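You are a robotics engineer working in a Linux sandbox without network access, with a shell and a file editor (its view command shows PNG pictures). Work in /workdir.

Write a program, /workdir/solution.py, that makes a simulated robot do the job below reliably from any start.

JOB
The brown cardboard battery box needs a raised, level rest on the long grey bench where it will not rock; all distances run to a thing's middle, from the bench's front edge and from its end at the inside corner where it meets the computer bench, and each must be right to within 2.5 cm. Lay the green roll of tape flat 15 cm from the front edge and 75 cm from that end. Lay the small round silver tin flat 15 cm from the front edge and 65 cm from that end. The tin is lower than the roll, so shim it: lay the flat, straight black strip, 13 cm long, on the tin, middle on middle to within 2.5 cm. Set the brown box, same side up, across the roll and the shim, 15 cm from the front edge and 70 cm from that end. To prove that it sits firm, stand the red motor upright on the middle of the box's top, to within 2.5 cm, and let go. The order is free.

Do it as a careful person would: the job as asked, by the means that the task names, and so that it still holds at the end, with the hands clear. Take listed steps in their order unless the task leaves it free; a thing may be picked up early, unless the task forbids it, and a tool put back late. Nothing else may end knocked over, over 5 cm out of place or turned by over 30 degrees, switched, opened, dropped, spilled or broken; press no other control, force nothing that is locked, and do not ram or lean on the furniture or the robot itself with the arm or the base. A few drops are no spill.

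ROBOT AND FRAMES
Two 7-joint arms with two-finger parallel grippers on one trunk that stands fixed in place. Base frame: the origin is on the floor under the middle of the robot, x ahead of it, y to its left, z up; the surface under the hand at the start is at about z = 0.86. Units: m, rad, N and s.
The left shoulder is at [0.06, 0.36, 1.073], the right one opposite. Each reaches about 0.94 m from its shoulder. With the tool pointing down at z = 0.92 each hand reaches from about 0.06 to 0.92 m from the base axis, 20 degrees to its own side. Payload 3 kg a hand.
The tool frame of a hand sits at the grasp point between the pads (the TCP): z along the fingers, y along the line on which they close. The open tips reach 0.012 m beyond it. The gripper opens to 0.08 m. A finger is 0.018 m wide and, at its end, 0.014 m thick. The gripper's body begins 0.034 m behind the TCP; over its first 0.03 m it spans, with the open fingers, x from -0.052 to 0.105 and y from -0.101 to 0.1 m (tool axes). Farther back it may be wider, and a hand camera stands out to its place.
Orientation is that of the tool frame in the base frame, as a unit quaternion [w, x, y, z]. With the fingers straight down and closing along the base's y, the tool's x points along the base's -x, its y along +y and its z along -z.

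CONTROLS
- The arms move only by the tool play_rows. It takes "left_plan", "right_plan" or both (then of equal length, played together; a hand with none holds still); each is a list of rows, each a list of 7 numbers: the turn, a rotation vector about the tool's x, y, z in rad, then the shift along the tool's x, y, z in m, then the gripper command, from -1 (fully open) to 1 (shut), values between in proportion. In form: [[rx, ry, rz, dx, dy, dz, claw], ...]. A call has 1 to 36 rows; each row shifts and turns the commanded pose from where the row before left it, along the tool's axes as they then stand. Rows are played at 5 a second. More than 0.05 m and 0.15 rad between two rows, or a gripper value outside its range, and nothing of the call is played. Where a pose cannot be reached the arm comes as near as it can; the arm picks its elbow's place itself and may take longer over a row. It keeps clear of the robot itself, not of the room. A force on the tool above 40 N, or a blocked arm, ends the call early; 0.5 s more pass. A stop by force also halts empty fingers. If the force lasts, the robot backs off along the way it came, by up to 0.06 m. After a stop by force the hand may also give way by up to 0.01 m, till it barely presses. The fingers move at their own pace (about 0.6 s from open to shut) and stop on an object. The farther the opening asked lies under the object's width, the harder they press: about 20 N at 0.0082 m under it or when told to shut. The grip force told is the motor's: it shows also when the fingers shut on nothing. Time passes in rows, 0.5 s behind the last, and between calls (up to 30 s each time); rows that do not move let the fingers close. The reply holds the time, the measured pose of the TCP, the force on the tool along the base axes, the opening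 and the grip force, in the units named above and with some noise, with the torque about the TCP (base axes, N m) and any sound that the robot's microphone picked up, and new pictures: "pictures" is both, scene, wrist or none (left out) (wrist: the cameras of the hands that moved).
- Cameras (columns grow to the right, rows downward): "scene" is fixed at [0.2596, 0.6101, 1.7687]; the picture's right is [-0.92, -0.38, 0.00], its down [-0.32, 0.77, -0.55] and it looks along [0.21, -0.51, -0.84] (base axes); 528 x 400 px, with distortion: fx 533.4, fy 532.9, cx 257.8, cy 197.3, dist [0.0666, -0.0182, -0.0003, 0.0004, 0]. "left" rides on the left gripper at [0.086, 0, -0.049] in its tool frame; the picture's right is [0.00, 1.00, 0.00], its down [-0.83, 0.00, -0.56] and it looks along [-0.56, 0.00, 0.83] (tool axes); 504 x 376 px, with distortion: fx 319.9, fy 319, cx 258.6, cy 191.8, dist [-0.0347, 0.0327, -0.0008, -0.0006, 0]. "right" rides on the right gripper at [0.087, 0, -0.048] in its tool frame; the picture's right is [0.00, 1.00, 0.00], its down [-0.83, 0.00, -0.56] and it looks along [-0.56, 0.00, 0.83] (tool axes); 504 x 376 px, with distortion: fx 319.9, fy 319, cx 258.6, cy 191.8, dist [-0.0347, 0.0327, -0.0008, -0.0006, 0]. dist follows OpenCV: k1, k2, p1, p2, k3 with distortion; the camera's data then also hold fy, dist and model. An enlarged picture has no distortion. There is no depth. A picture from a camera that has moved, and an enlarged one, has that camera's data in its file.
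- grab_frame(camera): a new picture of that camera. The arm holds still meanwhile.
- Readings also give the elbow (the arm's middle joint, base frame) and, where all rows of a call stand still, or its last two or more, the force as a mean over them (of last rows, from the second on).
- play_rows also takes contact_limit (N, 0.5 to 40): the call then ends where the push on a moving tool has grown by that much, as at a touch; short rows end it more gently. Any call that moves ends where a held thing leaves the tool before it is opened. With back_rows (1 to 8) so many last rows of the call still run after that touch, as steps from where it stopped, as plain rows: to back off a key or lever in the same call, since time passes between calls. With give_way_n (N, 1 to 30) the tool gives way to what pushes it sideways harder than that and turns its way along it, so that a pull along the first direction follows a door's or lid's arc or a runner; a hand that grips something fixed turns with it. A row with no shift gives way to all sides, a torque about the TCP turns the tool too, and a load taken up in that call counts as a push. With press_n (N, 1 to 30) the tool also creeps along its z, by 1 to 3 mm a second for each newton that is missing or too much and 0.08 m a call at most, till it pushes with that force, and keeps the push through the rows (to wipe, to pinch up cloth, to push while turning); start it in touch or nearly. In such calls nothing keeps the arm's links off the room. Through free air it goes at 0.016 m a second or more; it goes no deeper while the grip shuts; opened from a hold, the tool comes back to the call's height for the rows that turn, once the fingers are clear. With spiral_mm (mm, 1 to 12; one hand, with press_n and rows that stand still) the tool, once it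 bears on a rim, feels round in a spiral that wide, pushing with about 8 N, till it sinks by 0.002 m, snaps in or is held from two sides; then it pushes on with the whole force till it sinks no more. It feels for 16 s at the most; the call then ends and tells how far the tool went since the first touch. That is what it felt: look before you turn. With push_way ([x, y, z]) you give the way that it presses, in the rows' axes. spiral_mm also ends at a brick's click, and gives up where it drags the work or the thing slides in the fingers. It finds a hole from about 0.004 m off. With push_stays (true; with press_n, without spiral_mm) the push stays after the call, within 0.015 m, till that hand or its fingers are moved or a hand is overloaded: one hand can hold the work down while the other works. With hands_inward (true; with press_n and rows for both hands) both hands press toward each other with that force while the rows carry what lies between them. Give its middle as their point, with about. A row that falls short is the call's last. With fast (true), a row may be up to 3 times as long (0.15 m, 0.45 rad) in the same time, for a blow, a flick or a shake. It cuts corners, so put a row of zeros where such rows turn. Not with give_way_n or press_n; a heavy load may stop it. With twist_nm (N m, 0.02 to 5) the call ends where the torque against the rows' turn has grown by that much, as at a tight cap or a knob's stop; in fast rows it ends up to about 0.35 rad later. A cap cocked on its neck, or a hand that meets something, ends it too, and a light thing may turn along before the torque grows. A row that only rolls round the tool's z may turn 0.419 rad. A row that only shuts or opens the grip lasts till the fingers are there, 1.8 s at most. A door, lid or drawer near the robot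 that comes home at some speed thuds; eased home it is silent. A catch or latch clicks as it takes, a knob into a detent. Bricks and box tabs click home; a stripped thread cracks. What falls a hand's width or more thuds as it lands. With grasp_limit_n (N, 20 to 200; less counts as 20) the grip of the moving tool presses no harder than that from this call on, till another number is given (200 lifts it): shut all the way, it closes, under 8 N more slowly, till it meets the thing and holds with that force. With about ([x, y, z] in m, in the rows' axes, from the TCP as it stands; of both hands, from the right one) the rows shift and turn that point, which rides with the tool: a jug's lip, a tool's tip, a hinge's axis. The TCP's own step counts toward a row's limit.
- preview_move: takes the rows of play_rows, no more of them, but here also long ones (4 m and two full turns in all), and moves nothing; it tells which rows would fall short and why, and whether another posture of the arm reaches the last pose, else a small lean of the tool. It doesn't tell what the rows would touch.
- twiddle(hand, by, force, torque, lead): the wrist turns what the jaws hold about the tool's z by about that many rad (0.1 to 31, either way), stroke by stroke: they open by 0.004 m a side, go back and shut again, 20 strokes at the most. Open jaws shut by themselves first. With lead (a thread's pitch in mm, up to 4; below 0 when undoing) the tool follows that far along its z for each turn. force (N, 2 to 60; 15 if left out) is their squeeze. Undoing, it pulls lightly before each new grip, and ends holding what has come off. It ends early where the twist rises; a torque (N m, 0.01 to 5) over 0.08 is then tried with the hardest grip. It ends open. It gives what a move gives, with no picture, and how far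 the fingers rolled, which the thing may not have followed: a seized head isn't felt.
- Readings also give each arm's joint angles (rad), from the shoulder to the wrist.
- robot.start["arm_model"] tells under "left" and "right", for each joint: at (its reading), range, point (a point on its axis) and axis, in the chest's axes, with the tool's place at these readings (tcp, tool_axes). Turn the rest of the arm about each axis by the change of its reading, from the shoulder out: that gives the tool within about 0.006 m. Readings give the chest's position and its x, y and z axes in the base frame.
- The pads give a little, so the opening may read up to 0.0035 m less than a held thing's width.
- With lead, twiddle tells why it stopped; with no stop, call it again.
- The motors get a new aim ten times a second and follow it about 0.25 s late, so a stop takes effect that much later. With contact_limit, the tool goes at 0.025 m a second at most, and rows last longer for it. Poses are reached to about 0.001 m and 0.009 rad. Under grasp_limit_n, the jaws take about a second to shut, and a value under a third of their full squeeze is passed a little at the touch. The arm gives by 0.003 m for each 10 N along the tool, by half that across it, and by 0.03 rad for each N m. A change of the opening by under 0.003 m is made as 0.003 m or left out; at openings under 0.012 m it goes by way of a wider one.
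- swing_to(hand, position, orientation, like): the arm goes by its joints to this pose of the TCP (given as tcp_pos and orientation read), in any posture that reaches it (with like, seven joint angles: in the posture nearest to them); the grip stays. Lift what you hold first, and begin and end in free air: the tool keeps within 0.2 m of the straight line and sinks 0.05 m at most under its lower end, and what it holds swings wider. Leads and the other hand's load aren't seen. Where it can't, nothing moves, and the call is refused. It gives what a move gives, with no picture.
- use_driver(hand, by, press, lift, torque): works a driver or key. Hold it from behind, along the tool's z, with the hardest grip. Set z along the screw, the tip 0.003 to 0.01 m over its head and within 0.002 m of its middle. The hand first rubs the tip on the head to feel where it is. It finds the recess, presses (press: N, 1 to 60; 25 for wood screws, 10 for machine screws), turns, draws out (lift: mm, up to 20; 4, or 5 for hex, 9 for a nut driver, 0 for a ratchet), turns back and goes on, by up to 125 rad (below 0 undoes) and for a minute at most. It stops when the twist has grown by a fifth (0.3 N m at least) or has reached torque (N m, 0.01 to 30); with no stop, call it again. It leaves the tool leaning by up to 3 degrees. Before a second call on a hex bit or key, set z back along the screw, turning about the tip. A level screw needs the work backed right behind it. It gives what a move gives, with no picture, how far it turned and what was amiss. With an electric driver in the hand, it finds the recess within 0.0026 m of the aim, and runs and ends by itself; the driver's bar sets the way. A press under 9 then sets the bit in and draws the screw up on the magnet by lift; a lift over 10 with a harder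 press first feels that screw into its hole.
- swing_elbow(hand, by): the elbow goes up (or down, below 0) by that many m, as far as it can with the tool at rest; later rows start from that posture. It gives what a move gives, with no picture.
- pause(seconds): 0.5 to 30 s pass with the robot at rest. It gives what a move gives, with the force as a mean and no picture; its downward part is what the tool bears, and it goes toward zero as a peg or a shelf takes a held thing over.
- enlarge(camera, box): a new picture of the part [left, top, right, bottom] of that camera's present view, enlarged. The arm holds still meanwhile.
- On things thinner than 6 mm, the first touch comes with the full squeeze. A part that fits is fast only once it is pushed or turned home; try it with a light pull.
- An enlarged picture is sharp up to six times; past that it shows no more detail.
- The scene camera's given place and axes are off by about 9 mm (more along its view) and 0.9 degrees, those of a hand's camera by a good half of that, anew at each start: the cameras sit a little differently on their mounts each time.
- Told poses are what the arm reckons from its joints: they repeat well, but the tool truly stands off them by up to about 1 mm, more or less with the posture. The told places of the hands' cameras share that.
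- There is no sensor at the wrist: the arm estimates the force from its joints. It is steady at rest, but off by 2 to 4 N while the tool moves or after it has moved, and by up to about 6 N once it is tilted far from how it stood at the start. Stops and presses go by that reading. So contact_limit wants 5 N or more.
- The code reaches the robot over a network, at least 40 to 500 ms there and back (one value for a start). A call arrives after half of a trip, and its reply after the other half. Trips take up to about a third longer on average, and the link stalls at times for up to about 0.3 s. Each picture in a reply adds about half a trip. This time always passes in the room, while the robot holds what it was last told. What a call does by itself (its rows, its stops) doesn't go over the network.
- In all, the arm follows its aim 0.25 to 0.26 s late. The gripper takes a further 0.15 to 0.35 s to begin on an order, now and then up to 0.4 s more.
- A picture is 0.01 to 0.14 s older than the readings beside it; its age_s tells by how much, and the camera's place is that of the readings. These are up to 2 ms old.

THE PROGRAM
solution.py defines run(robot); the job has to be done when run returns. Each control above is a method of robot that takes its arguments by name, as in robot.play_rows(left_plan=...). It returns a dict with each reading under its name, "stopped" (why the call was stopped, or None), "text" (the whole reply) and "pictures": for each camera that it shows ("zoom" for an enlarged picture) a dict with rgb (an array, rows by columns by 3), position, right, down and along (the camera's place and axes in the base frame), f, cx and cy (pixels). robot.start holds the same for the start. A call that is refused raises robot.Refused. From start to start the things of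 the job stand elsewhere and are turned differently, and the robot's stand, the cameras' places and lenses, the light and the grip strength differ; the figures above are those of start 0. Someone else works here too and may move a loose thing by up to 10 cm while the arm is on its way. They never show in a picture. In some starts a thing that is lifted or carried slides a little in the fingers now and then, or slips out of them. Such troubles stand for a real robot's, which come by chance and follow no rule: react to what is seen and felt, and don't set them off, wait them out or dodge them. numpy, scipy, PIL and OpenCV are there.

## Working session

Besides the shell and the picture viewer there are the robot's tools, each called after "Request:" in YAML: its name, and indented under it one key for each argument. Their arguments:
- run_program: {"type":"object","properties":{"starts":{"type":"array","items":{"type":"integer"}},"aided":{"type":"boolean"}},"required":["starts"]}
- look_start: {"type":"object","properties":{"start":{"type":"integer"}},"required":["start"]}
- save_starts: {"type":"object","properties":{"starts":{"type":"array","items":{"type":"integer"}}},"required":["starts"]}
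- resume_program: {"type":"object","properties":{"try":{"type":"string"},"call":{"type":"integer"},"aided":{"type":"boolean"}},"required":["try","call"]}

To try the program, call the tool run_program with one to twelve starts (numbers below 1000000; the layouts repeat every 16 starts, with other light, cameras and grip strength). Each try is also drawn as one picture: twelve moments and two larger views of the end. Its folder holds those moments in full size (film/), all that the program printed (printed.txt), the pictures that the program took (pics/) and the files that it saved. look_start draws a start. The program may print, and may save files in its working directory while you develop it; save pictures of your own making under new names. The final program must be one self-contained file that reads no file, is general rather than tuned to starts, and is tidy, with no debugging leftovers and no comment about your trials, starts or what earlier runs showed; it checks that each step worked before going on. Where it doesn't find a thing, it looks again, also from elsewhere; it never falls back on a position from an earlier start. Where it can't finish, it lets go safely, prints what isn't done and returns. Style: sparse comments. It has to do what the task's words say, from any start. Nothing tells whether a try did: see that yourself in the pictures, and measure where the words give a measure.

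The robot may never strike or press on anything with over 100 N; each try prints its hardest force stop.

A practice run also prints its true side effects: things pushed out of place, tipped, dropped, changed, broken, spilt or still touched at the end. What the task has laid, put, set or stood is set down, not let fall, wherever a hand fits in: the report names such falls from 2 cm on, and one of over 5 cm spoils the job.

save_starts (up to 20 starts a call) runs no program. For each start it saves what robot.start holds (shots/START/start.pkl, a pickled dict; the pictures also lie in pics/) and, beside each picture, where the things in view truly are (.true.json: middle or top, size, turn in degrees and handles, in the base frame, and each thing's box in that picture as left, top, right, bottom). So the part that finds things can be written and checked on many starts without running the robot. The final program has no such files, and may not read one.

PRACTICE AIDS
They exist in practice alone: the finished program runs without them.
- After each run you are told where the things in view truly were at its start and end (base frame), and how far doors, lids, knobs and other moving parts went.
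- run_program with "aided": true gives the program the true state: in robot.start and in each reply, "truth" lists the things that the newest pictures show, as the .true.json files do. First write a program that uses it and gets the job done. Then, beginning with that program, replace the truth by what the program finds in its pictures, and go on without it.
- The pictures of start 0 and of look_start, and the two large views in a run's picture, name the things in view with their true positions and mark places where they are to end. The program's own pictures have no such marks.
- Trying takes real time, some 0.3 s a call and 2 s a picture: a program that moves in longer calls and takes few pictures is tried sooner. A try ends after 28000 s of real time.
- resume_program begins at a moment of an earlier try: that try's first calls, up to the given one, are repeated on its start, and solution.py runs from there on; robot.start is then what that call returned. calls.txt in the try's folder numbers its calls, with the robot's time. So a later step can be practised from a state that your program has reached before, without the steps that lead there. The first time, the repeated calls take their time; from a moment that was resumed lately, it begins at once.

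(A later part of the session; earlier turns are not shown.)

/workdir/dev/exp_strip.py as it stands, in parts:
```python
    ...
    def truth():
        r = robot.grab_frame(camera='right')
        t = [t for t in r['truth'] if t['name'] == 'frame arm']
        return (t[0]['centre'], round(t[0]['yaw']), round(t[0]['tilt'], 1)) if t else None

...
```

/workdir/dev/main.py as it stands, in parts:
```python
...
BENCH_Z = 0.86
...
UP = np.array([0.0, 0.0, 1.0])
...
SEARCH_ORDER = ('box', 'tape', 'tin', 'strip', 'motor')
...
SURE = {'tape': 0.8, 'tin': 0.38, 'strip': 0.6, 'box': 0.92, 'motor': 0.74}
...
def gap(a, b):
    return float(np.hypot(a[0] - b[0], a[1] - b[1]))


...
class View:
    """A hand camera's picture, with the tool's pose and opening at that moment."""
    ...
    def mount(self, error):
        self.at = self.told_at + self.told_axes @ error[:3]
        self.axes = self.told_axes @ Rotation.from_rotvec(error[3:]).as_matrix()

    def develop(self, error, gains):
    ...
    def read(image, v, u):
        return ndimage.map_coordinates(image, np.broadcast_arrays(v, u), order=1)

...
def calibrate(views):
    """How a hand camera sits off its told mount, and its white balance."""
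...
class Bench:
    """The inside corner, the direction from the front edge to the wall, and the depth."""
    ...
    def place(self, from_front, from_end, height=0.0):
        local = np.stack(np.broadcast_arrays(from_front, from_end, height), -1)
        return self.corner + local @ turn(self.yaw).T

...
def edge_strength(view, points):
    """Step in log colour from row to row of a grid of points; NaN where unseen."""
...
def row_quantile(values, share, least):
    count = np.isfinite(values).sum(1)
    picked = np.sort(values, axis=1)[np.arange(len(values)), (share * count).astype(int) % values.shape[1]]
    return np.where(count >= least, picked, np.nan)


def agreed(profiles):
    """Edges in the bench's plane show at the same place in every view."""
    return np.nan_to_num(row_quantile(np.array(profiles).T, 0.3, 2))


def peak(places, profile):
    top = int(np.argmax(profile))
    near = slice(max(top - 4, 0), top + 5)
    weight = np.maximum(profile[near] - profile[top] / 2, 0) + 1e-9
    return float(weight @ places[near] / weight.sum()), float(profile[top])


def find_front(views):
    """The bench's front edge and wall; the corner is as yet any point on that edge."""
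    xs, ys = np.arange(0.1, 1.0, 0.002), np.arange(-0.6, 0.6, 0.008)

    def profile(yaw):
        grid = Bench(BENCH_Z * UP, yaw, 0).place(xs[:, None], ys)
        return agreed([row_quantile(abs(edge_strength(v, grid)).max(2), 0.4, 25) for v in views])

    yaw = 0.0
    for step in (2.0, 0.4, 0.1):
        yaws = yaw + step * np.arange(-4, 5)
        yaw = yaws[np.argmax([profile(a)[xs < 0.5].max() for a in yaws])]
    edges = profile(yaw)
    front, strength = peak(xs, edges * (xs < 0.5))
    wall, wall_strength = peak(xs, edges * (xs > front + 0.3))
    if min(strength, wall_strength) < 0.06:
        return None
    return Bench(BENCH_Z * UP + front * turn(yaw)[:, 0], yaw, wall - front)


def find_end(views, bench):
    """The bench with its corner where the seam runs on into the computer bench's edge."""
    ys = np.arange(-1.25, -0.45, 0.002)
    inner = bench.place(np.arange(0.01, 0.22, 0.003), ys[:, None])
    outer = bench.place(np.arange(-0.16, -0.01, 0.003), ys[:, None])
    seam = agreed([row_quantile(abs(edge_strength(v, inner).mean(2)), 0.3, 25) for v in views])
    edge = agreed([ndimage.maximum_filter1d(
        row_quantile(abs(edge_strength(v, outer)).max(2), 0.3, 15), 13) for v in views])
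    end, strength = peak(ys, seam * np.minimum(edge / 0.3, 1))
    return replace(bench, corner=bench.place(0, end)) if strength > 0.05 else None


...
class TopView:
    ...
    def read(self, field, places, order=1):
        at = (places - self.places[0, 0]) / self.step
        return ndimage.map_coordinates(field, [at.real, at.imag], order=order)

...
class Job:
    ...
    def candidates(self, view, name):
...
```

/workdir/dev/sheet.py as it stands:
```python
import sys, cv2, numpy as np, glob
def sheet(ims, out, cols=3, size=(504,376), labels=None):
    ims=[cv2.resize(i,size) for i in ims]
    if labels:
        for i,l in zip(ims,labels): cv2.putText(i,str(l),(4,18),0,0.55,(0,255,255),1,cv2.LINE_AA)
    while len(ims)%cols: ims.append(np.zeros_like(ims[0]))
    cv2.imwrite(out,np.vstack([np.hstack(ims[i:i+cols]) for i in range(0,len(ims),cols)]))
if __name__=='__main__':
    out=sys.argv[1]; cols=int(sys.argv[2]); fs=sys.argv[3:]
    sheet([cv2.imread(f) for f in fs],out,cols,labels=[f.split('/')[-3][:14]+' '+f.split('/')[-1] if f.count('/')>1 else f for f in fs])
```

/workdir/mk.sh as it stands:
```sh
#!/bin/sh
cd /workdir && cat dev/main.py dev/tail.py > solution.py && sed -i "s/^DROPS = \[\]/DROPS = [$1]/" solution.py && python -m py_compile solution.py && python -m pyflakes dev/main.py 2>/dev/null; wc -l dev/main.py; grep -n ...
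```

View /workdir/v.png

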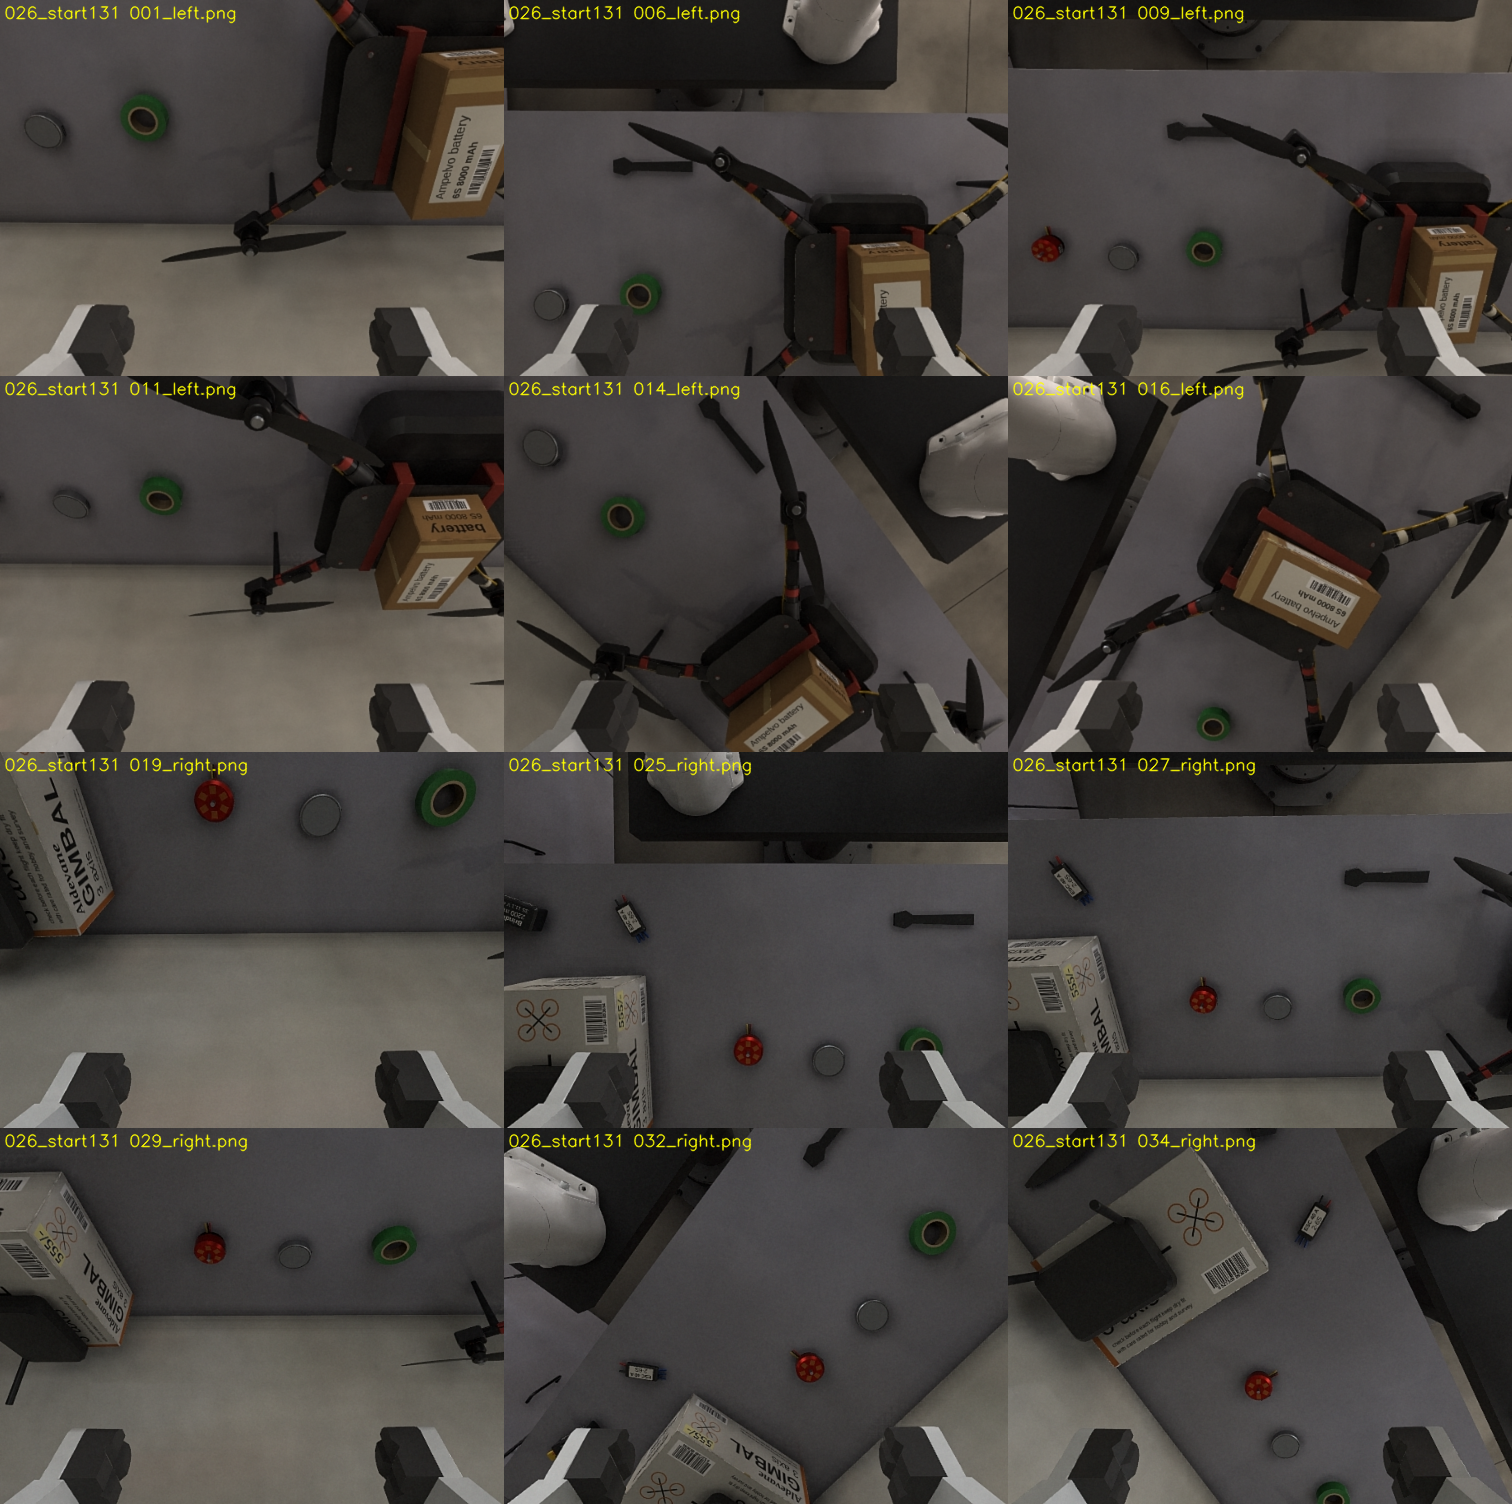

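```bash
cd /workdir && cat > dev/surveys.py <<'EOF'
"""Rebuilds the calibrated survey views of recorded tries and caches them."""
import sys,os,glob,json,pickle; sys.path.insert(0,'/workdir/dev')
import numpy as np, cv2
import main as M
from replay import views as logviews
def from_pics(run):
    st=pickle.load(open('/workdir/shots/%s/start.pkl'%run.split('start')[1],'rb')); out=[]; mount={}
    for h in ('left','right'):
        R=M.Rotation.from_quat(np.roll(st[h+'_orientation'],-1)).as_matrix(); p=st['pictures'][h]
        A=M.Rotation.from_matrix(np.array([p[k] for k in ('right','down','along')]).T).as_matrix()
        mount[h]=(R.T@(np.array(p['position'])-st[h+'_tcp_pos']),R.T@A)
    for f in sorted(glob.glob(f'/workdir/runs/{run}/pics/*.json'))[3:19]:
        h=f[:-5].split('_')[-1]; p=json.load(open(f)); p['rgb']=cv2.imread(f[:-4]+'png')[...,::-1].copy()
        A=M.Rotation.from_matrix(np.array([p[k] for k in ('right','down','along')]).T).as_matrix()
        R=A@mount[h][1].T; v=M.View(p,np.array(p['position'])-R@mount[h][0],R,0.08); v.hand=h; out.append(v)
    tape=[t for f in glob.glob('/workdir/shots/%s/pics/*.true.json'%run.split('start')[1]) for t in (lambda j: j if isinstance(j,list) else j.get('things',[]))(json.load(open(f))) if t['name']=='insulating tape']
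    return out,tape
def build(run):
    if os.path.exists(f'/workdir/runs/{run}/log.pkl'):
        vs=logviews(run); tape=[v.truth['tape'] for v in vs if 'tape' in v.truth]
    else: vs,tape=from_pics(run)
    n=next(i for i,v in enumerate(vs) if v.hand=='right'); vs=vs[:2*n+2]
    cl=M.calibrate(vs[:n]); cr=M.calibrate(vs[n:2*n])
    for v in vs: v.cam=cl if v.hand=='left' else cr; v.rgb=v.clear=None
    c=tape[0].get('centre') or tape[0]['middle']
    pickle.dump((vs,n,np.array(c[:2])-(0.5,0.03)),open(f'/workdir/cache/{run}.pkl','wb'))
def load(run):
    vs,n,off=pickle.load(open(f'/workdir/cache/{run}.pkl','rb'))
    for v in vs: v.develop(*v.cam)
    return vs,n,off
RUNS=lambda: sorted(os.path.basename(f)[:-4] for f in glob.glob('/workdir/cache/*.pkl'))
if __name__=='__main__':
    os.makedirs('/workdir/cache',exist_ok=True)
    for run in sys.argv[1:]:
        try: build(run)
        except Exception as e: print(run,'failed',repr(e))
EOF
head -c 500 shots/131/pics/000_scene.true.json; echo
export OMP_NUM_THREADS=1 OPENBLAS_NUM_THREADS=1
A=$(cd runs; ls -d 019_* 020_* 012_* ); B=$(cd runs; ls -d 026_* 013_* 014_* 018_*)
(python dev/surveys.py $A & python dev/surveys.py $B & wait); ls cache | wc -l
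```

```text
{"time_s": 0.0, "things": [{"name": "insulating tape", "centre": [0.55, 0.03, 0.869], "size": [0.062, 0.062, 0.019], "yaw": 180.0, "tilt": 0, "foot_top_z": [0.86, 0.879], "box": [243, 195, 272, 223]}, {"name": "solder paste tin", "centre": [0.57, -0.12, 0.867], "size": [0.051, 0.052, 0.014], "yaw": 180.0, "tilt": 0, "foot_top_z": [0.86, 0.874], "box": [273, 153, 297, 172]}, {"name": "frame arm", "centre": [0.34, 0.05, 0.862], "size": [0.13, 0.03, 0.005], "yaw": -90.0, "tilt": 0, "foot_top_z": [0
54
```

```bash
cd /workdir && cat > t17.py <<'EOF'
import sys; sys.path.insert(0,'dev')
from surveys import *
from main import *
from multiprocessing import Pool
def one(run):
    vs,n,off=load(run)
    f=find_front(vs[:2*n]); b=find_end(vs,f) if f else None
    xs, ys = np.arange(0.0, 1.0, 0.002), np.arange(-0.6, 0.6, 0.008)
    grid = Bench(BENCH_Z * UP, f.yaw, 0).place(xs[:, None], ys)
    P=[row_quantile(abs(edge_strength(v, grid)).max(2), 0.4, 25) for v in vs[:2*n]]
    e=agreed(P); x0=0.2+off[0]
    true=e[abs(xs-x0)<0.008].max(); m=(abs(xs-x0)>0.012)&(xs<0.5)&(xs>0.1); k=np.argmax(e*m)
    g=b.place(0.15,0.70)[:2]-(np.array([0.35,-0.13])+off)
    return run,'%s ox%.2f oy%+.2f err %+3.0f %+3.0f yaw%+.1f d%.3f true %.2f rival %.2f at %+.0f'%(run[4:],*off,*(g*1000),b.yaw,b.depth,true,e[k],(xs[k]-x0)*1000),off[0]
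if __name__=='__main__':
    with Pool(2) as p: R=p.map(one,RUNS())
    for r in sorted(R,key=lambda r:round(r[2],2)): print(r[1])
EOF
OMP_NUM_THREADS=1 OPENBLAS_NUM_THREADS=1 python t17.py
```

```text
start16 ox0.00 oy+0.00 err  -0  +0 yaw+0.0 d0.501 true 0.61 rival 0.03 at -34
start20 ox0.00 oy+0.05 err  -0  +3 yaw+0.0 d0.503 true 0.50 rival 0.04 at -62
start23 ox0.00 oy-0.10 err  -2  -1 yaw-0.3 d0.502 true 0.47 rival 0.04 at -62
start18 ox0.00 oy+0.00 err  -0  +2 yaw+0.1 d0.502 true 0.93 rival 0.03 at -60
start25 ox0.00 oy+0.05 err  -2  +1 yaw-0.3 d0.502 true 0.65 rival 0.03 at -26
start39 ox0.00 oy-0.10 err  -1  -1 yaw+0.2 d0.503 true 0.92 rival 0.02 at -70
start22 ox0.00 oy+0.00 err  -0  +3 yaw-0.1 d0.502 true 0.92 rival 0.03 at -38
start24 ox0.00 oy+0.00 err  -2  +1 yaw+0.0 d0.502 true 1.09 rival 0.03 at -48
start55 ox0.00 oy-0.10 err  -0  +0 yaw+0.0 d0.503 true 0.89 rival 0.03 at -70
start71 ox0.00 oy-0.10 err  -1  +2 yaw+0.0 d0.501 true 0.94 rival 0.03 at -20
start32 ox0.00 oy+0.00 err  -2  +1 yaw-0.2 d0.502 true 1.09 rival 0.03 at -64
start34 ox0.00 oy+0.00 err  -0  -2 yaw+0.1 d0.502 true 1.02 rival 0.03 at -16
start36 ox0.00 oy+0.05 err  -2  +1 yaw-0.3 d0.501 true 0.70 rival 0.03 at -86
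start38 ox0.00 oy+0.00 err  +0  +1 yaw+0.3 d0.502 true 0.91 rival 0.03 at -16
start87 ox0.00 oy-0.10 err  -1  -0 yaw-0.1 d0.502 true 1.00 rival 0.03 at -18
start104 ox0.00 oy+0.00 err  -2  +1 yaw+0.0 d0.502 true 1.00 rival 0.03 at -28
start105 ox0.00 oy+0.05 err  -2  +1 yaw-0.3 d0.502 true 0.70 rival 0.03 at -20
start112 ox0.00 oy+0.00 err  -2  +0 yaw+0.0 d0.501 true 0.69 rival 0.03 at -28
start114 ox0.00 oy+0.00 err  -2  +1 yaw+0.0 d0.502 true 1.04 rival 0.04 at -32
start116 ox0.00 oy+0.05 err  +0  +1 yaw+0.0 d0.503 true 0.83 rival 0.03 at -46
start118 ox0.00 oy+0.00 err  -1  +2 yaw+0.1 d0.503 true 1.06 rival 0.03 at -60
start119 ox0.00 oy-0.10 err  -1  -1 yaw-0.1 d0.503 true 1.07 rival 0.03 at -16
start120 ox0.00 oy+0.00 err  -0  +2 yaw+0.2 d0.502 true 1.05 rival 0.02 at -20
start121 ox0.00 oy+0.05 err  -2  +1 yaw-0.1 d0.503 true 0.90 rival 0.03 at -14
start128 ox0.00 oy+0.00 err  -1  +3 yaw+0.0 d0.503 true 0.97 rival 0.03 at -62
start130 ox0.00 oy+0.00 err  -1  +3 yaw-0.2 d0.502 true 0.96 rival 0.03 at -18
start27 ox0.05 oy-0.05 err  +0  +1 yaw+0.0 d0.502 true 0.38 rival 0.18 at -36
start19 ox0.05 oy+0.00 err  -1  +3 yaw+0.0 d0.502 true 0.41 rival 0.28 at -36
start35 ox0.05 oy+0.00 err  +1  +2 yaw+0.2 d0.504 true 0.42 rival 0.33 at -34
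start107 ox0.05 oy-0.05 err  +0  +2 yaw+0.2 d0.502 true 0.45 rival 0.23 at -40
start115 ox0.05 oy+0.00 err  -0  +2 yaw+0.0 d0.501 true 0.39 rival 0.18 at -38
start123 ox0.05 oy-0.05 err  -0  -0 yaw-0.1 d0.501 true 0.35 rival 0.22 at -38
start131 ox0.05 oy+0.00 err -39  +4 yaw+0.4 d0.540 true 0.22 rival 0.26 at -40
start17 ox0.10 oy-0.05 err  -3  +2 yaw+0.0 d0.503 true 0.41 rival 0.04 at -92
start29 ox0.10 oy+0.05 err  -1  +1 yaw+0.2 d0.503 true 0.30 rival 0.03 at -80
start21 ox0.10 oy-0.10 err  +0  +1 yaw+0.0 d0.503 true 0.35 rival 0.14 at -84
start26 ox0.10 oy-0.05 err  -0  +1 yaw+0.0 d0.502 true 0.33 rival 0.17 at -88
start33 ox0.10 oy-0.05 err  -1  +1 yaw-0.2 d0.503 true 0.50 rival 0.20 at -86
start37 ox0.10 oy-0.10 err  +0  -1 yaw+0.0 d0.502 true 0.39 rival 0.24 at -86
start106 ox0.10 oy-0.05 err  -2  +0 yaw-0.1 d0.503 true 0.36 rival 0.19 at -90
start109 ox0.10 oy+0.05 err  -1  +3 yaw+0.0 d0.503 true 0.37 rival 0.30 at -88
start111 ox0.10 oy-0.05 err  -2  +2 yaw-0.3 d0.504 true 0.56 rival 0.22 at -88
start113 ox0.10 oy-0.05 err  +0  -1 yaw+0.2 d0.503 true 0.40 rival 0.20 at -88
start117 ox0.10 oy-0.10 err  +0  +0 yaw+0.3 d0.503 true 0.52 rival 0.19 at -86
start122 ox0.10 oy-0.05 err  -1  +3 yaw-0.1 d0.502 true 0.37 rival 0.13 at -88
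start125 ox0.10 oy+0.05 err  -2  +4 yaw-0.2 d0.503 true 0.31 rival 0.27 at -88
start127 ox0.10 oy-0.05 err  -1  -2 yaw-0.1 d0.504 true 0.55 rival 0.20 at -86
start129 ox0.10 oy-0.05 err  -2  +1 yaw-0.2 d0.503 true 0.43 rival 0.16 at -88
start28 ox0.15 oy-0.05 err  -0  +1 yaw+0.1 d0.501 true 0.39 rival 0.02 at -132
start30 ox0.15 oy+0.00 err  -1  -2 yaw+0.0 d0.504 true 0.28 rival 0.12 at -134
start108 ox0.15 oy-0.05 err  +0  -1 yaw+0.0 d0.502 true 0.24 rival 0.11 at -138
start110 ox0.15 oy+0.00 err  +0  +1 yaw+0.1 d0.502 true 0.21 rival 0.08 at -138
start124 ox0.15 oy-0.05 err  -1  +4 yaw-0.1 d0.503 true 0.30 rival 0.09 at -136
start126 ox0.15 oy+0.00 err  -1  -1 yaw+0.0 d0.505 true 0.37 rival 0.18 at -138
```

```bash
cd /workdir && cat > t18.py <<'EOF'
import sys; sys.path.insert(0,'dev')
from surveys import *
from main import *
from multiprocessing import Pool
def one(run):
    vs,n,off=load(run)
    x0=0.2+off[0]
    xs, ys = np.arange(0.1, 1.0, 0.002), np.arange(-0.6, 0.6, 0.008)
    out=[]
    for yaw in (0,1,2):
        grid = Bench(BENCH_Z * UP, yaw, 0).place(xs[:, None], ys)
        out.append(agreed([row_quantile(abs(edge_strength(v, grid)).max(2), 0.4, 25) for v in vs[:2*n]]))
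    e=out[0]
    bench=Bench(np.array([x0,0,BENCH_Z]),0,0.5)
    ys = np.arange(-1.25, -0.45, 0.002)
    inner = bench.place(np.arange(0.01, 0.22, 0.003), ys[:, None])
    outer = bench.place(np.arange(-0.16, -0.01, 0.003), ys[:, None])
    seam = agreed([row_quantile(abs(edge_strength(v, inner).mean(2)), 0.3, 25) for v in vs])
    edge = agreed([ndimage.maximum_filter1d(row_quantile(abs(edge_strength(v, outer)).max(2), 0.3, 15), 13) for v in vs])
    s=seam*np.minimum(edge/0.3,1); y0=-0.83+off[1]; t=abs(ys-y0)<0.012
    k=np.argmax(s*~(abs(ys-y0)<0.02))
    top=(xs>x0+0.014)&(xs<x0+0.47)
    return dict(run=run,ox=off[0],front=e[abs(xs-x0)<0.008].max(),front1=out[1][abs(xs-x0)<0.012].max(),top=e[top].max(),top_at=xs[top][e[top].argmax()]-x0,wall=e[abs(xs-x0-.5)<0.01].max(),
        wall_rival=e[(xs>x0+.3)&(abs(xs-x0-.5)>0.02)].max(),end=s[t].max(),end_rival=s[k],end_at=ys[k]-y0,edge=edge[t].max()),(xs-x0,e),(ys-y0,s)
if __name__=='__main__':
    with Pool(2) as p: R=p.map(one,RUNS())
    for k in ('front','front1','top','top_at','wall','wall_rival','end','end_rival','end_at','edge'):
        a=np.array([r[0][k] for r in R]); print(k,np.percentile(a,[0,5,50,95,100]).round(3),R[a.argmin()][0]['run'],R[a.argmax()][0]['run'])
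    for a,b in (('front','top'),('wall','wall_rival'),('end','end_rival')):
        print(a,sorted((round(r[0][a]/r[0][b],1),r[0]['run'][9:]) for r in R)[:5])
    im=np.full((600,1000,3),255,np.uint8)
    for r in R:
        x,e=r[1]; cv2.polylines(im,[np.c_[250+x*1200,290-np.minimum(e,.55)*500].astype(np.int32)],False,(160,80,0),1)
        x,e=r[2]; cv2.polylines(im,[np.c_[500+x*1200,590-np.minimum(e,.55)*500].astype(np.int32)],False,(0,80,160),1)
    for y in (290,590): cv2.line(im,(0,y-50),(1000,y-50),(0,200,0),1)
    cv2.imwrite('v.png',im)
EOF
OMP_NUM_THREADS=1 OPENBLAS_NUM_THREADS=1 python t18.py
```

```text
front [0.209 0.268 0.497 1.04  1.087] 019_start110 014_start24
front1 [0.031 0.037 0.117 0.213 0.269] 014_start26 014_start24
top [0.029 0.032 0.038 0.045 0.049] 026_start126 014_start71
top_at [0.462 0.462 0.466 0.468 0.468] 012_start16 012_start28
wall [0.145 0.193 0.309 0.431 0.454] 019_start111 018_start38
wall_rival [0.042 0.053 0.061 0.068 0.075] 013_start30 020_start116
end [0.06  0.085 0.114 0.177 0.196] 018_start33 019_start110
end_rival [0.005 0.006 0.011 0.035 0.051] 014_start71 012_start20
end_at [-0.466 -0.466 -0.031  0.081  0.398] 012_start20 026_start123
edge [1.091 1.146 1.305 1.455 1.489] 014_start55 014_start24
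front [(np.float64(5.2), '110'), (np.float64(6.7), '125'), (np.float64(7.0), '131'), (np.float64(7.6), '108'), (np.float64(8.0), '30')]
wall [(np.float64(2.7), '111'), (np.float64(2.9), '127'), (np.float64(3.0), '116'), (np.float64(3.2), '119'), (np.float64(3.4), '35')]
end [(np.float64(2.3), '38'), (np.float64(3.0), '20'), (np.float64(3.9), '16'), (np.float64(4.3), '36'), (np.float64(4.7), '125')]
```

View /workdir/v.png

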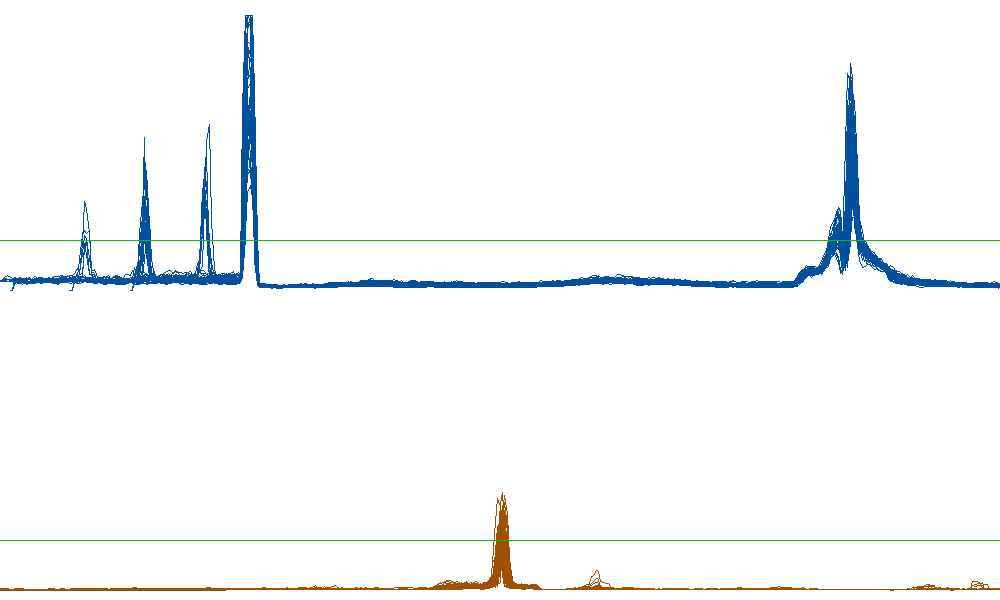

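```bash
cd /workdir && python - <<'EOF'
p='dev/main.py'; s=open(p).read()
a='''    edges = profile(yaw)
    front, strength = peak(xs, edges * (xs < 0.5))
'''
b='''    edges = profile(yaw)
    # The top is plain, so the last line before it is its edge; the robot's stand draws others.
    last_line = xs[(xs < 0.5) & (edges > 0.06)].max(initial=0)
    front, strength = peak(xs, edges * (abs(xs - last_line) < 0.015))
'''
assert a in s; s=s.replace(a,b)
a='''    end, strength = peak(ys, seam * np.minimum(edge / 0.3, 1))
    return replace(bench, corner=bench.place(0, end)) if strength > 0.05 else None
'''
b='''    lines = seam * np.minimum(edge / 0.3, 1)
    end, strength = peak(ys, lines)
    if strength < max(0.03, 1.5 * lines[abs(ys - end) > 0.02].max()):
        return None
    return replace(bench, corner=bench.place(0, end))
'''
assert a in s; s=s.replace(a,b)
open(p,'w').write(s)
EOF
cat > t19.py <<'EOF'
import sys; sys.path.insert(0,'dev')
from surveys import *
from main import *
from multiprocessing import Pool
T={'tape':(.5,.03),'tin':(.52,-.12),'strip':(.29,.05),'box':(.465,.38),'motor':(.4995,-.25)}
def one(run):
    vs,n,off=load(run)
    f=find_front(vs[:2*n]); b=find_end(vs,f)
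    g=b.place(0.15,0.70)[:2]-(np.array([0.35,-0.13])+off)
    j=Job.__new__(Job); j.bench=b; j.things={}
    o={'ex':g[0]*1000,'ey':g[1]*1000,'yaw':b.yaw,'depth':b.depth}
    for name in SEARCH_ORDER:
        c=[t for v in vs for t in j.candidates(v,name)]; d=np.array([gap(t.foot,T[name]+off) for t in c]); s=np.array([t.score for t in c])
        o[name]=s[d<.025].max(initial=0); o[name+'_false']=s[d>=.025].max(initial=0); o[name+'_mm']=d[s.argmax()]*1000
    return run,o
if __name__=='__main__':
    with Pool(2) as p: R=p.map(one,RUNS())
    print(SURE)
    for k in R[0][1]:
        a=np.array([r[1][k] for r in R]); print(k,np.percentile(a,[0,5,50,95,100]).round(3),R[a.argmin()][0],R[a.argmax()][0])
EOF
OMP_NUM_THREADS=1 OPENBLAS_NUM_THREADS=1 timeout 570 python t19.py
```

```text
(no output)
```

```bash
cd /workdir && tail -n +35 runs/026_start126/calls.txt | awk '{if (p) { if ($4=="grab_frame") printf "%d:L\n",$1; else printf "%d:%.1f ", $1, $2-p}; p=$2}'
```

```text
36:32.9 37:L
38:1.9 39:5.7 40:L
41:2.1 42:1.9 43:L
44:5.6 45:L
46:2.3 47:5.7 48:L
49:2.6 50:2.2 51:1.2 52:2.7 53:2.4 54:2.2 55:1.7 56:2.4 57:1.7 58:1.0 59:L
60:5.5 61:L
62:2.4 63:1.8 64:6.0 65:L
66:2.3 67:1.7 68:1.2 69:1.5 70:1.6 71:2.1 72:2.0 73:3.0 74:L
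75:5.0 76:L
77:2.1 78:1.6 79:6.0 80:L
81:2.3 82:1.6 83:1.3 84:2.9 85:1.7 86:2.1 87:1.5 88:2.2 89:1.7 90:1.0 91:L
92:4.9 93:4.2 94:L
95:2.6 96:5.5 97:L
98:2.8 99:1.6 100:1.5 101:2.3 102:2.1 103:1.7 104:1.5 105:L
106:4.4 107:L
108:1.8 109:5.5 110:L
111:2.8 112:1.6 113:1.3 114:1.7 115:1.7 116:2.4 117:1.6 118:2.4 119:1.7 120:1.1 121:L
122:5.6 123:L
124:1.9 125:4.8 126:L
127:4.4 128:2.1 129:1.3 130:5.2 131:1.6 132:2.4 133:1.6 134:2.1 135:1.0 136:L
137:7.3 138:2.6 139:L
140:1.9 141:5.0 142:L
143:3.3 144:1.6 145:1.3 146:2.1 147:1.7 148:2.6 149:1.6 150:1.6 151:1.7 152:1.2 153:L
154:5.8 
```

```bash
cd /workdir && (OMP_NUM_THREADS=1 OPENBLAS_NUM_THREADS=1 nohup python t19.py > t19.out 2>&1 &) ; cat > solution.py <<'EOF'
def run(robot):
    r = robot.start
    print({k: v for k, v in r.items() if k in ('time_s', 'stopped') or k.endswith(('tcp_pos', '_force', 'grip_width'))})
EOF
```

```text
(no output)
```

Request:
resume_program:
  try: "026_start126"
  call: 112

```text
start 126: the program ran to its end; ended at 247 s after 0 calls; force stops 1, the hardest at 40 N; side effects: insulating tape is still touched; picture: runs/029_start126/film.png
truly, at the start (base frame, m): insulating tape middle [0.65, 0.03, 0.869], turned 180.0 degrees; solder paste tin middle [0.67, -0.12, 0.867], turned 180.0 degrees; frame arm middle [0.44, 0.05, 0.862], turned -90.0 degrees; battery box middle [0.615, 0.38, 1.01], turned -176.0 degrees; brushless motor middle [0.642, -0.25, 0.879], turned 180.0 degrees; black mapping drone first propeller middle [0.44, 0.18, 1.001], turned to -0.0 degrees (shut 0.0, open 360.0); black mapping drone second propeller middle [0.77, 0.18, 1.001], turned to 0.0 degrees (shut 0.0, open 360.0); black mapping drone middle [0.605, 0.38, 0.927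], turned 180.0 degrees; grey inspection drone fourth propeller middle [0.485, 0.585, 1.12], turned to 0.0 degrees (shut 0.0, open 360.0); grey inspection drone first propeller middle [0.725, 0.585, 1.12], turned to 0.0 degrees (shut 0.0, open 360.0)
truly, at the end (base frame, m): insulating tape middle [0.651, 0.028, 0.87], turned 179.0 degrees; drone bench top [0.59, 0.65, 0.86], turned 180.0 degrees; solder paste tin middle [0.497, -0.179, 0.867], turned -150.0 degrees; frame arm middle [0.5, -0.183, 0.876], turned -180.0 degrees; battery box middle [0.615, 0.38, 1.01], turned -176.0 degrees; brushless motor middle [0.642, -0.25, 0.879], turned 180.0 degrees; black mapping drone second propeller middle [0.77, 0.18, 1.001], turned to 0.0 degrees (shut 0.0, open 360.0); black mapping drone first propeller middle [0.44, 0.18, 1.001], turned to -0.0 degrees (shut 0.0, open 360.0); black mapping drone middle [0.605, 0.38, 0.927], turned 180.0 degrees; speed controller middle [0.44, -0.44, 0.865], turned -150.0 degrees
truly, parts that move: black mapping drone first propeller turns from 0 (shut) to 360 (open) degrees: -0 at the start, -0 to -0 on the way, -0 at the end; black mapping drone second propeller turns from 0 (shut) to 360 (open) degrees: 0 at the start, 0 to 0 on the way, 0 at the end; grey inspection drone fourth propeller turns from 0 (shut) to 360 (open) degrees: 0 at the start, 0 to 0 on the way, 0 at the end; grey inspection drone first propeller turns from 0 (shut) to 360 (open) degrees: 0 at the start, 0 to 0 on the way, 0 at the end
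{'stopped': None, 'time_s': 247.0, 'left_tcp_pos': [0.6519, 0.0279, 0.8761], 'left_force': [-0.3, 0.4, -0.9], 'left_grip_width': 0.0595, 'left_gripper_force': 21.5, 'right_tcp_pos': [0.3819, -0.4195, 1.2905], 'right_force': [-1.0, -2.7, 0.9], 'right_grip_width': 0.0795, 'right_gripper_force': 0.1}
```

Request:
resume_program:
  try: "026_start126"
  call: 100

```text
start 126: the program ran to its end; ended at 223 s after 0 calls; force stops 1, the hardest at 40 N; side effects: insulating tape was let fall 3 cm into its place; picture: runs/030_start126/film.png
truly, at the start (base frame, m): insulating tape middle [0.65, 0.03, 0.869], turned 180.0 degrees; solder paste tin middle [0.67, -0.12, 0.867], turned 180.0 degrees; frame arm middle [0.44, 0.05, 0.862], turned -90.0 degrees; battery box middle [0.615, 0.38, 1.01], turned -176.0 degrees; brushless motor middle [0.642, -0.25, 0.879], turned 180.0 degrees; black mapping drone first propeller middle [0.44, 0.18, 1.001], turned to -0.0 degrees (shut 0.0, open 360.0); black mapping drone second propeller middle [0.77, 0.18, 1.001], turned to 0.0 degrees (shut 0.0, open 360.0); black mapping drone middle [0.605, 0.38, 0.927], turned 180.0 degrees; grey inspection drone fourth propeller middle [0.485, 0.585, 1.12], turned to 0.0 degrees (shut 0.0, open 360.0); grey inspection drone first propeller middle [0.725, 0.585, 1.12], turned to 0.0 degrees (shut 0.0, open 360.0)
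truly, at the end (base frame, m): insulating tape middle [0.652, 0.027, 0.869], turned 179.0 degrees; drone bench top [0.59, 0.65, 0.86], turned 180.0 degrees; solder paste tin middle [0.497, -0.179, 0.867], turned -150.0 degrees; frame arm middle [0.5, -0.183, 0.876], turned -180.0 degrees; battery box middle [0.615, 0.38, 1.01], turned -176.0 degrees; brushless motor middle [0.642, -0.25, 0.879], turned 180.0 degrees; black mapping drone second propeller middle [0.77, 0.18, 1.001], turned to 0.0 degrees (shut 0.0, open 360.0); black mapping drone first propeller middle [0.44, 0.18, 1.001], turned to -0.0 degrees (shut 0.0, open 360.0); black mapping drone middle [0.605, 0.38, 0.927], turned 180.0 degrees; speed controller middle [0.44, -0.44, 0.865], turned -150.0 degrees
truly, parts that move: black mapping drone first propeller turns from 0 (shut) to 360 (open) degrees: -0 at the start, -0 to -0 on the way, -0 at the end; black mapping drone second propeller turns from 0 (shut) to 360 (open) degrees: 0 at the start, 0 to 0 on the way, 0 at the end; grey inspection drone fourth propeller turns from 0 (shut) to 360 (open) degrees: 0 at the start, 0 to 0 on the way, 0 at the end; grey inspection drone first propeller turns from 0 (shut) to 360 (open) degrees: 0 at the start, 0 to 0 on the way, 0 at the end
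{'stopped': 'stopped in row 3 (left hand): the held thing left the tool; the commanded pose is now the measured one', 'time_s': 222.8, 'left_tcp_pos': [0.651, 0.0306, 0.9112], 'left_force': [0.4, 0.5, -0.9], 'left_grip_width': 0.0495, 'left_gripper_force': 0.0, 'right_tcp_pos': [0.3818, -0.4192, 1.2904], 'right_force': [-0.7, -1.0, 0.1], 'right_grip_width': 0.0795, 'right_gripper_force': 0.1}
```

Request:
resume_program:
  try: "026_start126"
  call: 82

```text
start 126: the program ran to its end; ended at 185 s after 0 calls; force stops 1, the hardest at 40 N; side effects: st frame arm is still touched; picture: runs/031_start126/film.png
truly, at the start (base frame, m): insulating tape middle [0.65, 0.03, 0.869], turned 180.0 degrees; solder paste tin middle [0.67, -0.12, 0.867], turned 180.0 degrees; frame arm middle [0.44, 0.05, 0.862], turned -90.0 degrees; battery box middle [0.615, 0.38, 1.01], turned -176.0 degrees; brushless motor middle [0.642, -0.25, 0.879], turned 180.0 degrees; black mapping drone first propeller middle [0.44, 0.18, 1.001], turned to -0.0 degrees (shut 0.0, open 360.0); black mapping drone second propeller middle [0.77, 0.18, 1.001], turned to 0.0 degrees (shut 0.0, open 360.0); black mapping drone middle [0.605, 0.38, 0.927], turned 180.0 degrees; grey inspection drone fourth propeller middle [0.485, 0.585, 1.12], turned to 0.0 degrees (shut 0.0, open 360.0); grey inspection drone first propeller middle [0.725, 0.585, 1.12], turned to 0.0 degrees (shut 0.0, open 360.0)
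truly, at the end (base frame, m): insulating tape middle [0.65, 0.03, 0.869], turned 180.0 degrees; drone bench top [0.59, 0.65, 0.86], turned 180.0 degrees; solder paste tin middle [0.497, -0.179, 0.867], turned -150.0 degrees; frame arm middle [0.453, 0.014, 0.863], turned -103.0 degrees; battery box middle [0.615, 0.38, 1.01], turned -176.0 degrees; brushless motor middle [0.642, -0.25, 0.879], turned 180.0 degrees; black mapping drone first propeller middle [0.44, 0.18, 1.001], turned to -0.0 degrees (shut 0.0, open 360.0); grey inspection drone fourth propeller middle [0.485, 0.585, 1.12], turned to 0.0 degrees (shut 0.0, open 360.0); black mapping drone fourth propeller middle [0.44, 0.58, 1.001], turned to -0.0 degrees (shut 0.0, open 360.0); black mapping drone second propeller middle [0.77, 0.18, 1.001], turned to 0.0 degrees (shut 0.0, open 360.0); grey inspection drone first propeller middle [0.725, 0.585, 1.12], turned to 0.0 degrees (shut 0.0, open 360.0); black mapping drone middle [0.605, 0.38, 0.927], turned 180.0 degrees
truly, parts that move: black mapping drone first propeller turns from 0 (shut) to 360 (open) degrees: -0 at the start, -0 to -0 on the way, -0 at the end; black mapping drone second propeller turns from 0 (shut) to 360 (open) degrees: 0 at the start, 0 to 0 on the way, 0 at the end; grey inspection drone fourth propeller turns from 0 (shut) to 360 (open) degrees: 0 at the start, 0 to 0 on the way, 0 at the end; grey inspection drone first propeller turns from 0 (shut) to 360 (open) degrees: 0 at the start, 0 to 0 on the way, 0 at the end; black mapping drone fourth propeller turns from 0 (shut) to 360 (open) degrees: -0 at the start, -0 to -0 on the way, -0 at the end
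{'stopped': None, 'time_s': 184.7, 'left_tcp_pos': [0.3795, 0.4198, 1.2906], 'left_force': [0.3, 0.2, 0.2], 'left_grip_width': 0.08, 'left_gripper_force': 0.1, 'right_tcp_pos': [0.4489, -0.0099, 0.873], 'right_force': [0.1, -2.4, 1.4], 'right_grip_width': 0.027, 'right_gripper_force': 21.8}
```

Request:
resume_program:
  try: "026_start126"
  call: 53

```text
start 126: the program ran to its end; ended at 125 s after 0 calls; force stops 0; side effects: tinner is still touched; picture: runs/032_start126/film.png
truly, at the start (base frame, m): insulating tape middle [0.65, 0.03, 0.869], turned 180.0 degrees; solder paste tin middle [0.67, -0.12, 0.867], turned 180.0 degrees; frame arm middle [0.44, 0.05, 0.862], turned -90.0 degrees; battery box middle [0.615, 0.38, 1.01], turned -176.0 degrees; brushless motor middle [0.642, -0.25, 0.879], turned 180.0 degrees; black mapping drone first propeller middle [0.44, 0.18, 1.001], turned to -0.0 degrees (shut 0.0, open 360.0); black mapping drone second propeller middle [0.77, 0.18, 1.001], turned to 0.0 degrees (shut 0.0, open 360.0); black mapping drone middle [0.605, 0.38, 0.927], turned 180.0 degrees; grey inspection drone fourth propeller middle [0.485, 0.585, 1.12], turned to 0.0 degrees (shut 0.0, open 360.0); grey inspection drone first propeller middle [0.725, 0.585, 1.12], turned to 0.0 degrees (shut 0.0, open 360.0)
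truly, at the end (base frame, m): insulating tape middle [0.65, 0.03, 0.869], turned 180.0 degrees; drone bench top [0.59, 0.65, 0.86], turned 180.0 degrees; solder paste tin middle [0.497, -0.18, 0.879], turned -150.0 degrees; frame arm middle [0.44, 0.05, 0.862], turned -90.0 degrees; battery box middle [0.615, 0.38, 1.01], turned -176.0 degrees; brushless motor middle [0.642, -0.25, 0.879], turned 180.0 degrees; grey inspection drone fourth propeller middle [0.485, 0.585, 1.12], turned to 0.0 degrees (shut 0.0, open 360.0); black mapping drone fourth propeller middle [0.44, 0.58, 1.001], turned to -0.0 degrees (shut 0.0, open 360.0); black mapping drone first propeller middle [0.44, 0.18, 1.001], turned to -0.0 degrees (shut 0.0, open 360.0); grey inspection drone first propeller middle [0.725, 0.585, 1.12], turned to 0.0 degrees (shut 0.0, open 360.0); black mapping drone middle [0.605, 0.38, 0.927], turned 180.0 degrees
truly, parts that move: black mapping drone first propeller turns from 0 (shut) to 360 (open) degrees: -0 at the start, -0 to -0 on the way, -0 at the end; black mapping drone second propeller turns from 0 (shut) to 360 (open) degrees: 0 at the start, 0 to 0 on the way, 0 at the end; grey inspection drone fourth propeller turns from 0 (shut) to 360 (open) degrees: 0 at the start, 0 to 0 on the way, 0 at the end; grey inspection drone first propeller turns from 0 (shut) to 360 (open) degrees: 0 at the start, 0 to 0 on the way, 0 at the end; black mapping drone fourth propeller turns from 0 (shut) to 360 (open) degrees: -0 at the start, -0 to -0 on the way, -0 at the end
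{'stopped': None, 'time_s': 125.1, 'left_tcp_pos': [0.3796, 0.4198, 1.2905], 'left_force': [1.0, 0.5, -0.8], 'left_grip_width': 0.08, 'left_gripper_force': 0.0, 'right_tcp_pos': [0.4987, -0.1816, 0.8867], 'right_force': [1.2, -0.8, -1.8], 'right_grip_width': 0.051, 'right_gripper_force': 21.8}
```

```bash
cd /workdir && cat t19.out
```

```text
{'tape': 0.8, 'tin': 0.38, 'strip': 0.6, 'box': 0.92, 'motor': 0.74}
ex [-2.706 -2.293 -0.672  0.394  0.842] 012_start17 018_start35
ey [-1.898 -1.452  1.196  3.518  4.393] 026_start127 026_start131
yaw [-0.3   -0.3    0.     0.235  0.4  ] 012_start23 026_start131
depth [0.501 0.501 0.502 0.504 0.505] 020_start112 026_start126
box [0.974 0.979 0.985 0.99  0.994] 012_start20 019_start107
box_false [0.    0.    0.    0.826 0.934] 012_start16 013_start25
box_mm [0.747 1.339 3.254 6.905 7.749] 018_start38 019_start110
tape [0.97  0.973 0.982 0.986 0.992] 014_start26 019_start105
tape_false [0. 0. 0. 0. 0.] 012_start16 012_start16
tape_mm [0.139 0.529 1.103 2.675 3.368] 014_start24 026_start122
tin [0.489 0.524 0.651 0.703 0.737] 019_start108 020_start119
tin_false [0.152 0.155 0.192 0.309 0.413] 026_start128 026_start126
tin_mm [1.421 1.481 3.289 4.708 5.74 ] 014_start55 019_start111
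strip [0.694 0.717 0.748 0.772 0.787] 014_start55 020_start119
strip_false [0.395 0.45  0.504 0.609 0.667] 012_start29 014_start22
strip_mm [0.076 0.317 1.198 2.744 3.212] 018_start87 013_start39
motor [0.824 0.83  0.866 0.916 0.949] 019_start111 013_start25
motor_false [0.197 0.21  0.564 0.668 0.695] 026_start121 019_start109
motor_mm [0.117 0.285 1.388 2.781 3.75 ] 020_start118 019_start109
```

Request:
resume_program:
  try: "026_start126"
  call: 67

```text
start 126: the program ran to its end; ended at 154 s after 0 calls; force stops 1, the hardest at 40 N; side effects: st frame arm is still touched; picture: runs/033_start126/film.png
truly, at the start (base frame, m): insulating tape middle [0.65, 0.03, 0.869], turned 180.0 degrees; solder paste tin middle [0.67, -0.12, 0.867], turned 180.0 degrees; frame arm middle [0.44, 0.05, 0.862], turned -90.0 degrees; battery box middle [0.615, 0.38, 1.01], turned -176.0 degrees; brushless motor middle [0.642, -0.25, 0.879], turned 180.0 degrees; black mapping drone first propeller middle [0.44, 0.18, 1.001], turned to -0.0 degrees (shut 0.0, open 360.0); black mapping drone second propeller middle [0.77, 0.18, 1.001], turned to 0.0 degrees (shut 0.0, open 360.0); black mapping drone middle [0.605, 0.38, 0.927], turned 180.0 degrees; grey inspection drone fourth propeller middle [0.485, 0.585, 1.12], turned to 0.0 degrees (shut 0.0, open 360.0); grey inspection drone first propeller middle [0.725, 0.585, 1.12], turned to 0.0 degrees (shut 0.0, open 360.0)
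truly, at the end (base frame, m): insulating tape middle [0.65, 0.03, 0.869], turned 180.0 degrees; drone bench top [0.59, 0.65, 0.86], turned 180.0 degrees; solder paste tin middle [0.497, -0.179, 0.867], turned -150.0 degrees; frame arm middle [0.44, 0.05, 0.863], turned -90.0 degrees; battery box middle [0.615, 0.38, 1.01], turned -176.0 degrees; brushless motor middle [0.642, -0.25, 0.879], turned 180.0 degrees; black mapping drone first propeller middle [0.44, 0.18, 1.001], turned to -0.0 degrees (shut 0.0, open 360.0); grey inspection drone fourth propeller middle [0.485, 0.585, 1.12], turned to 0.0 degrees (shut 0.0, open 360.0); black mapping drone fourth propeller middle [0.44, 0.58, 1.001], turned to -0.0 degrees (shut 0.0, open 360.0); black mapping drone second propeller middle [0.77, 0.18, 1.001], turned to 0.0 degrees (shut 0.0, open 360.0); black mapping drone middle [0.605, 0.38, 0.927], turned 180.0 degrees; grey inspection drone first propeller middle [0.725, 0.585, 1.12], turned to 0.0 degrees (shut 0.0, open 360.0)
truly, parts that move: black mapping drone first propeller turns from 0 (shut) to 360 (open) degrees: -0 at the start, -0 to -0 on the way, -0 at the end; black mapping drone second propeller turns from 0 (shut) to 360 (open) degrees: 0 at the start, 0 to 0 on the way, 0 at the end; grey inspection drone fourth propeller turns from 0 (shut) to 360 (open) degrees: 0 at the start, 0 to 0 on the way, 0 at the end; grey inspection drone first propeller turns from 0 (shut) to 360 (open) degrees: 0 at the start, 0 to 0 on the way, 0 at the end; black mapping drone fourth propeller turns from 0 (shut) to 360 (open) degrees: -0 at the start, -0 to -0 on the way, -0 at the end
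{'stopped': None, 'time_s': 154.2, 'left_tcp_pos': [0.3795, 0.4198, 1.2906], 'left_force': [0.3, 0.7, 0.0], 'left_grip_width': 0.08, 'left_gripper_force': 0.1, 'right_tcp_pos': [0.4408, -0.0026, 0.8728], 'right_force': [0.3, -1.8, 1.3], 'right_grip_width': 0.0288, 'right_gripper_force': 21.8}
```

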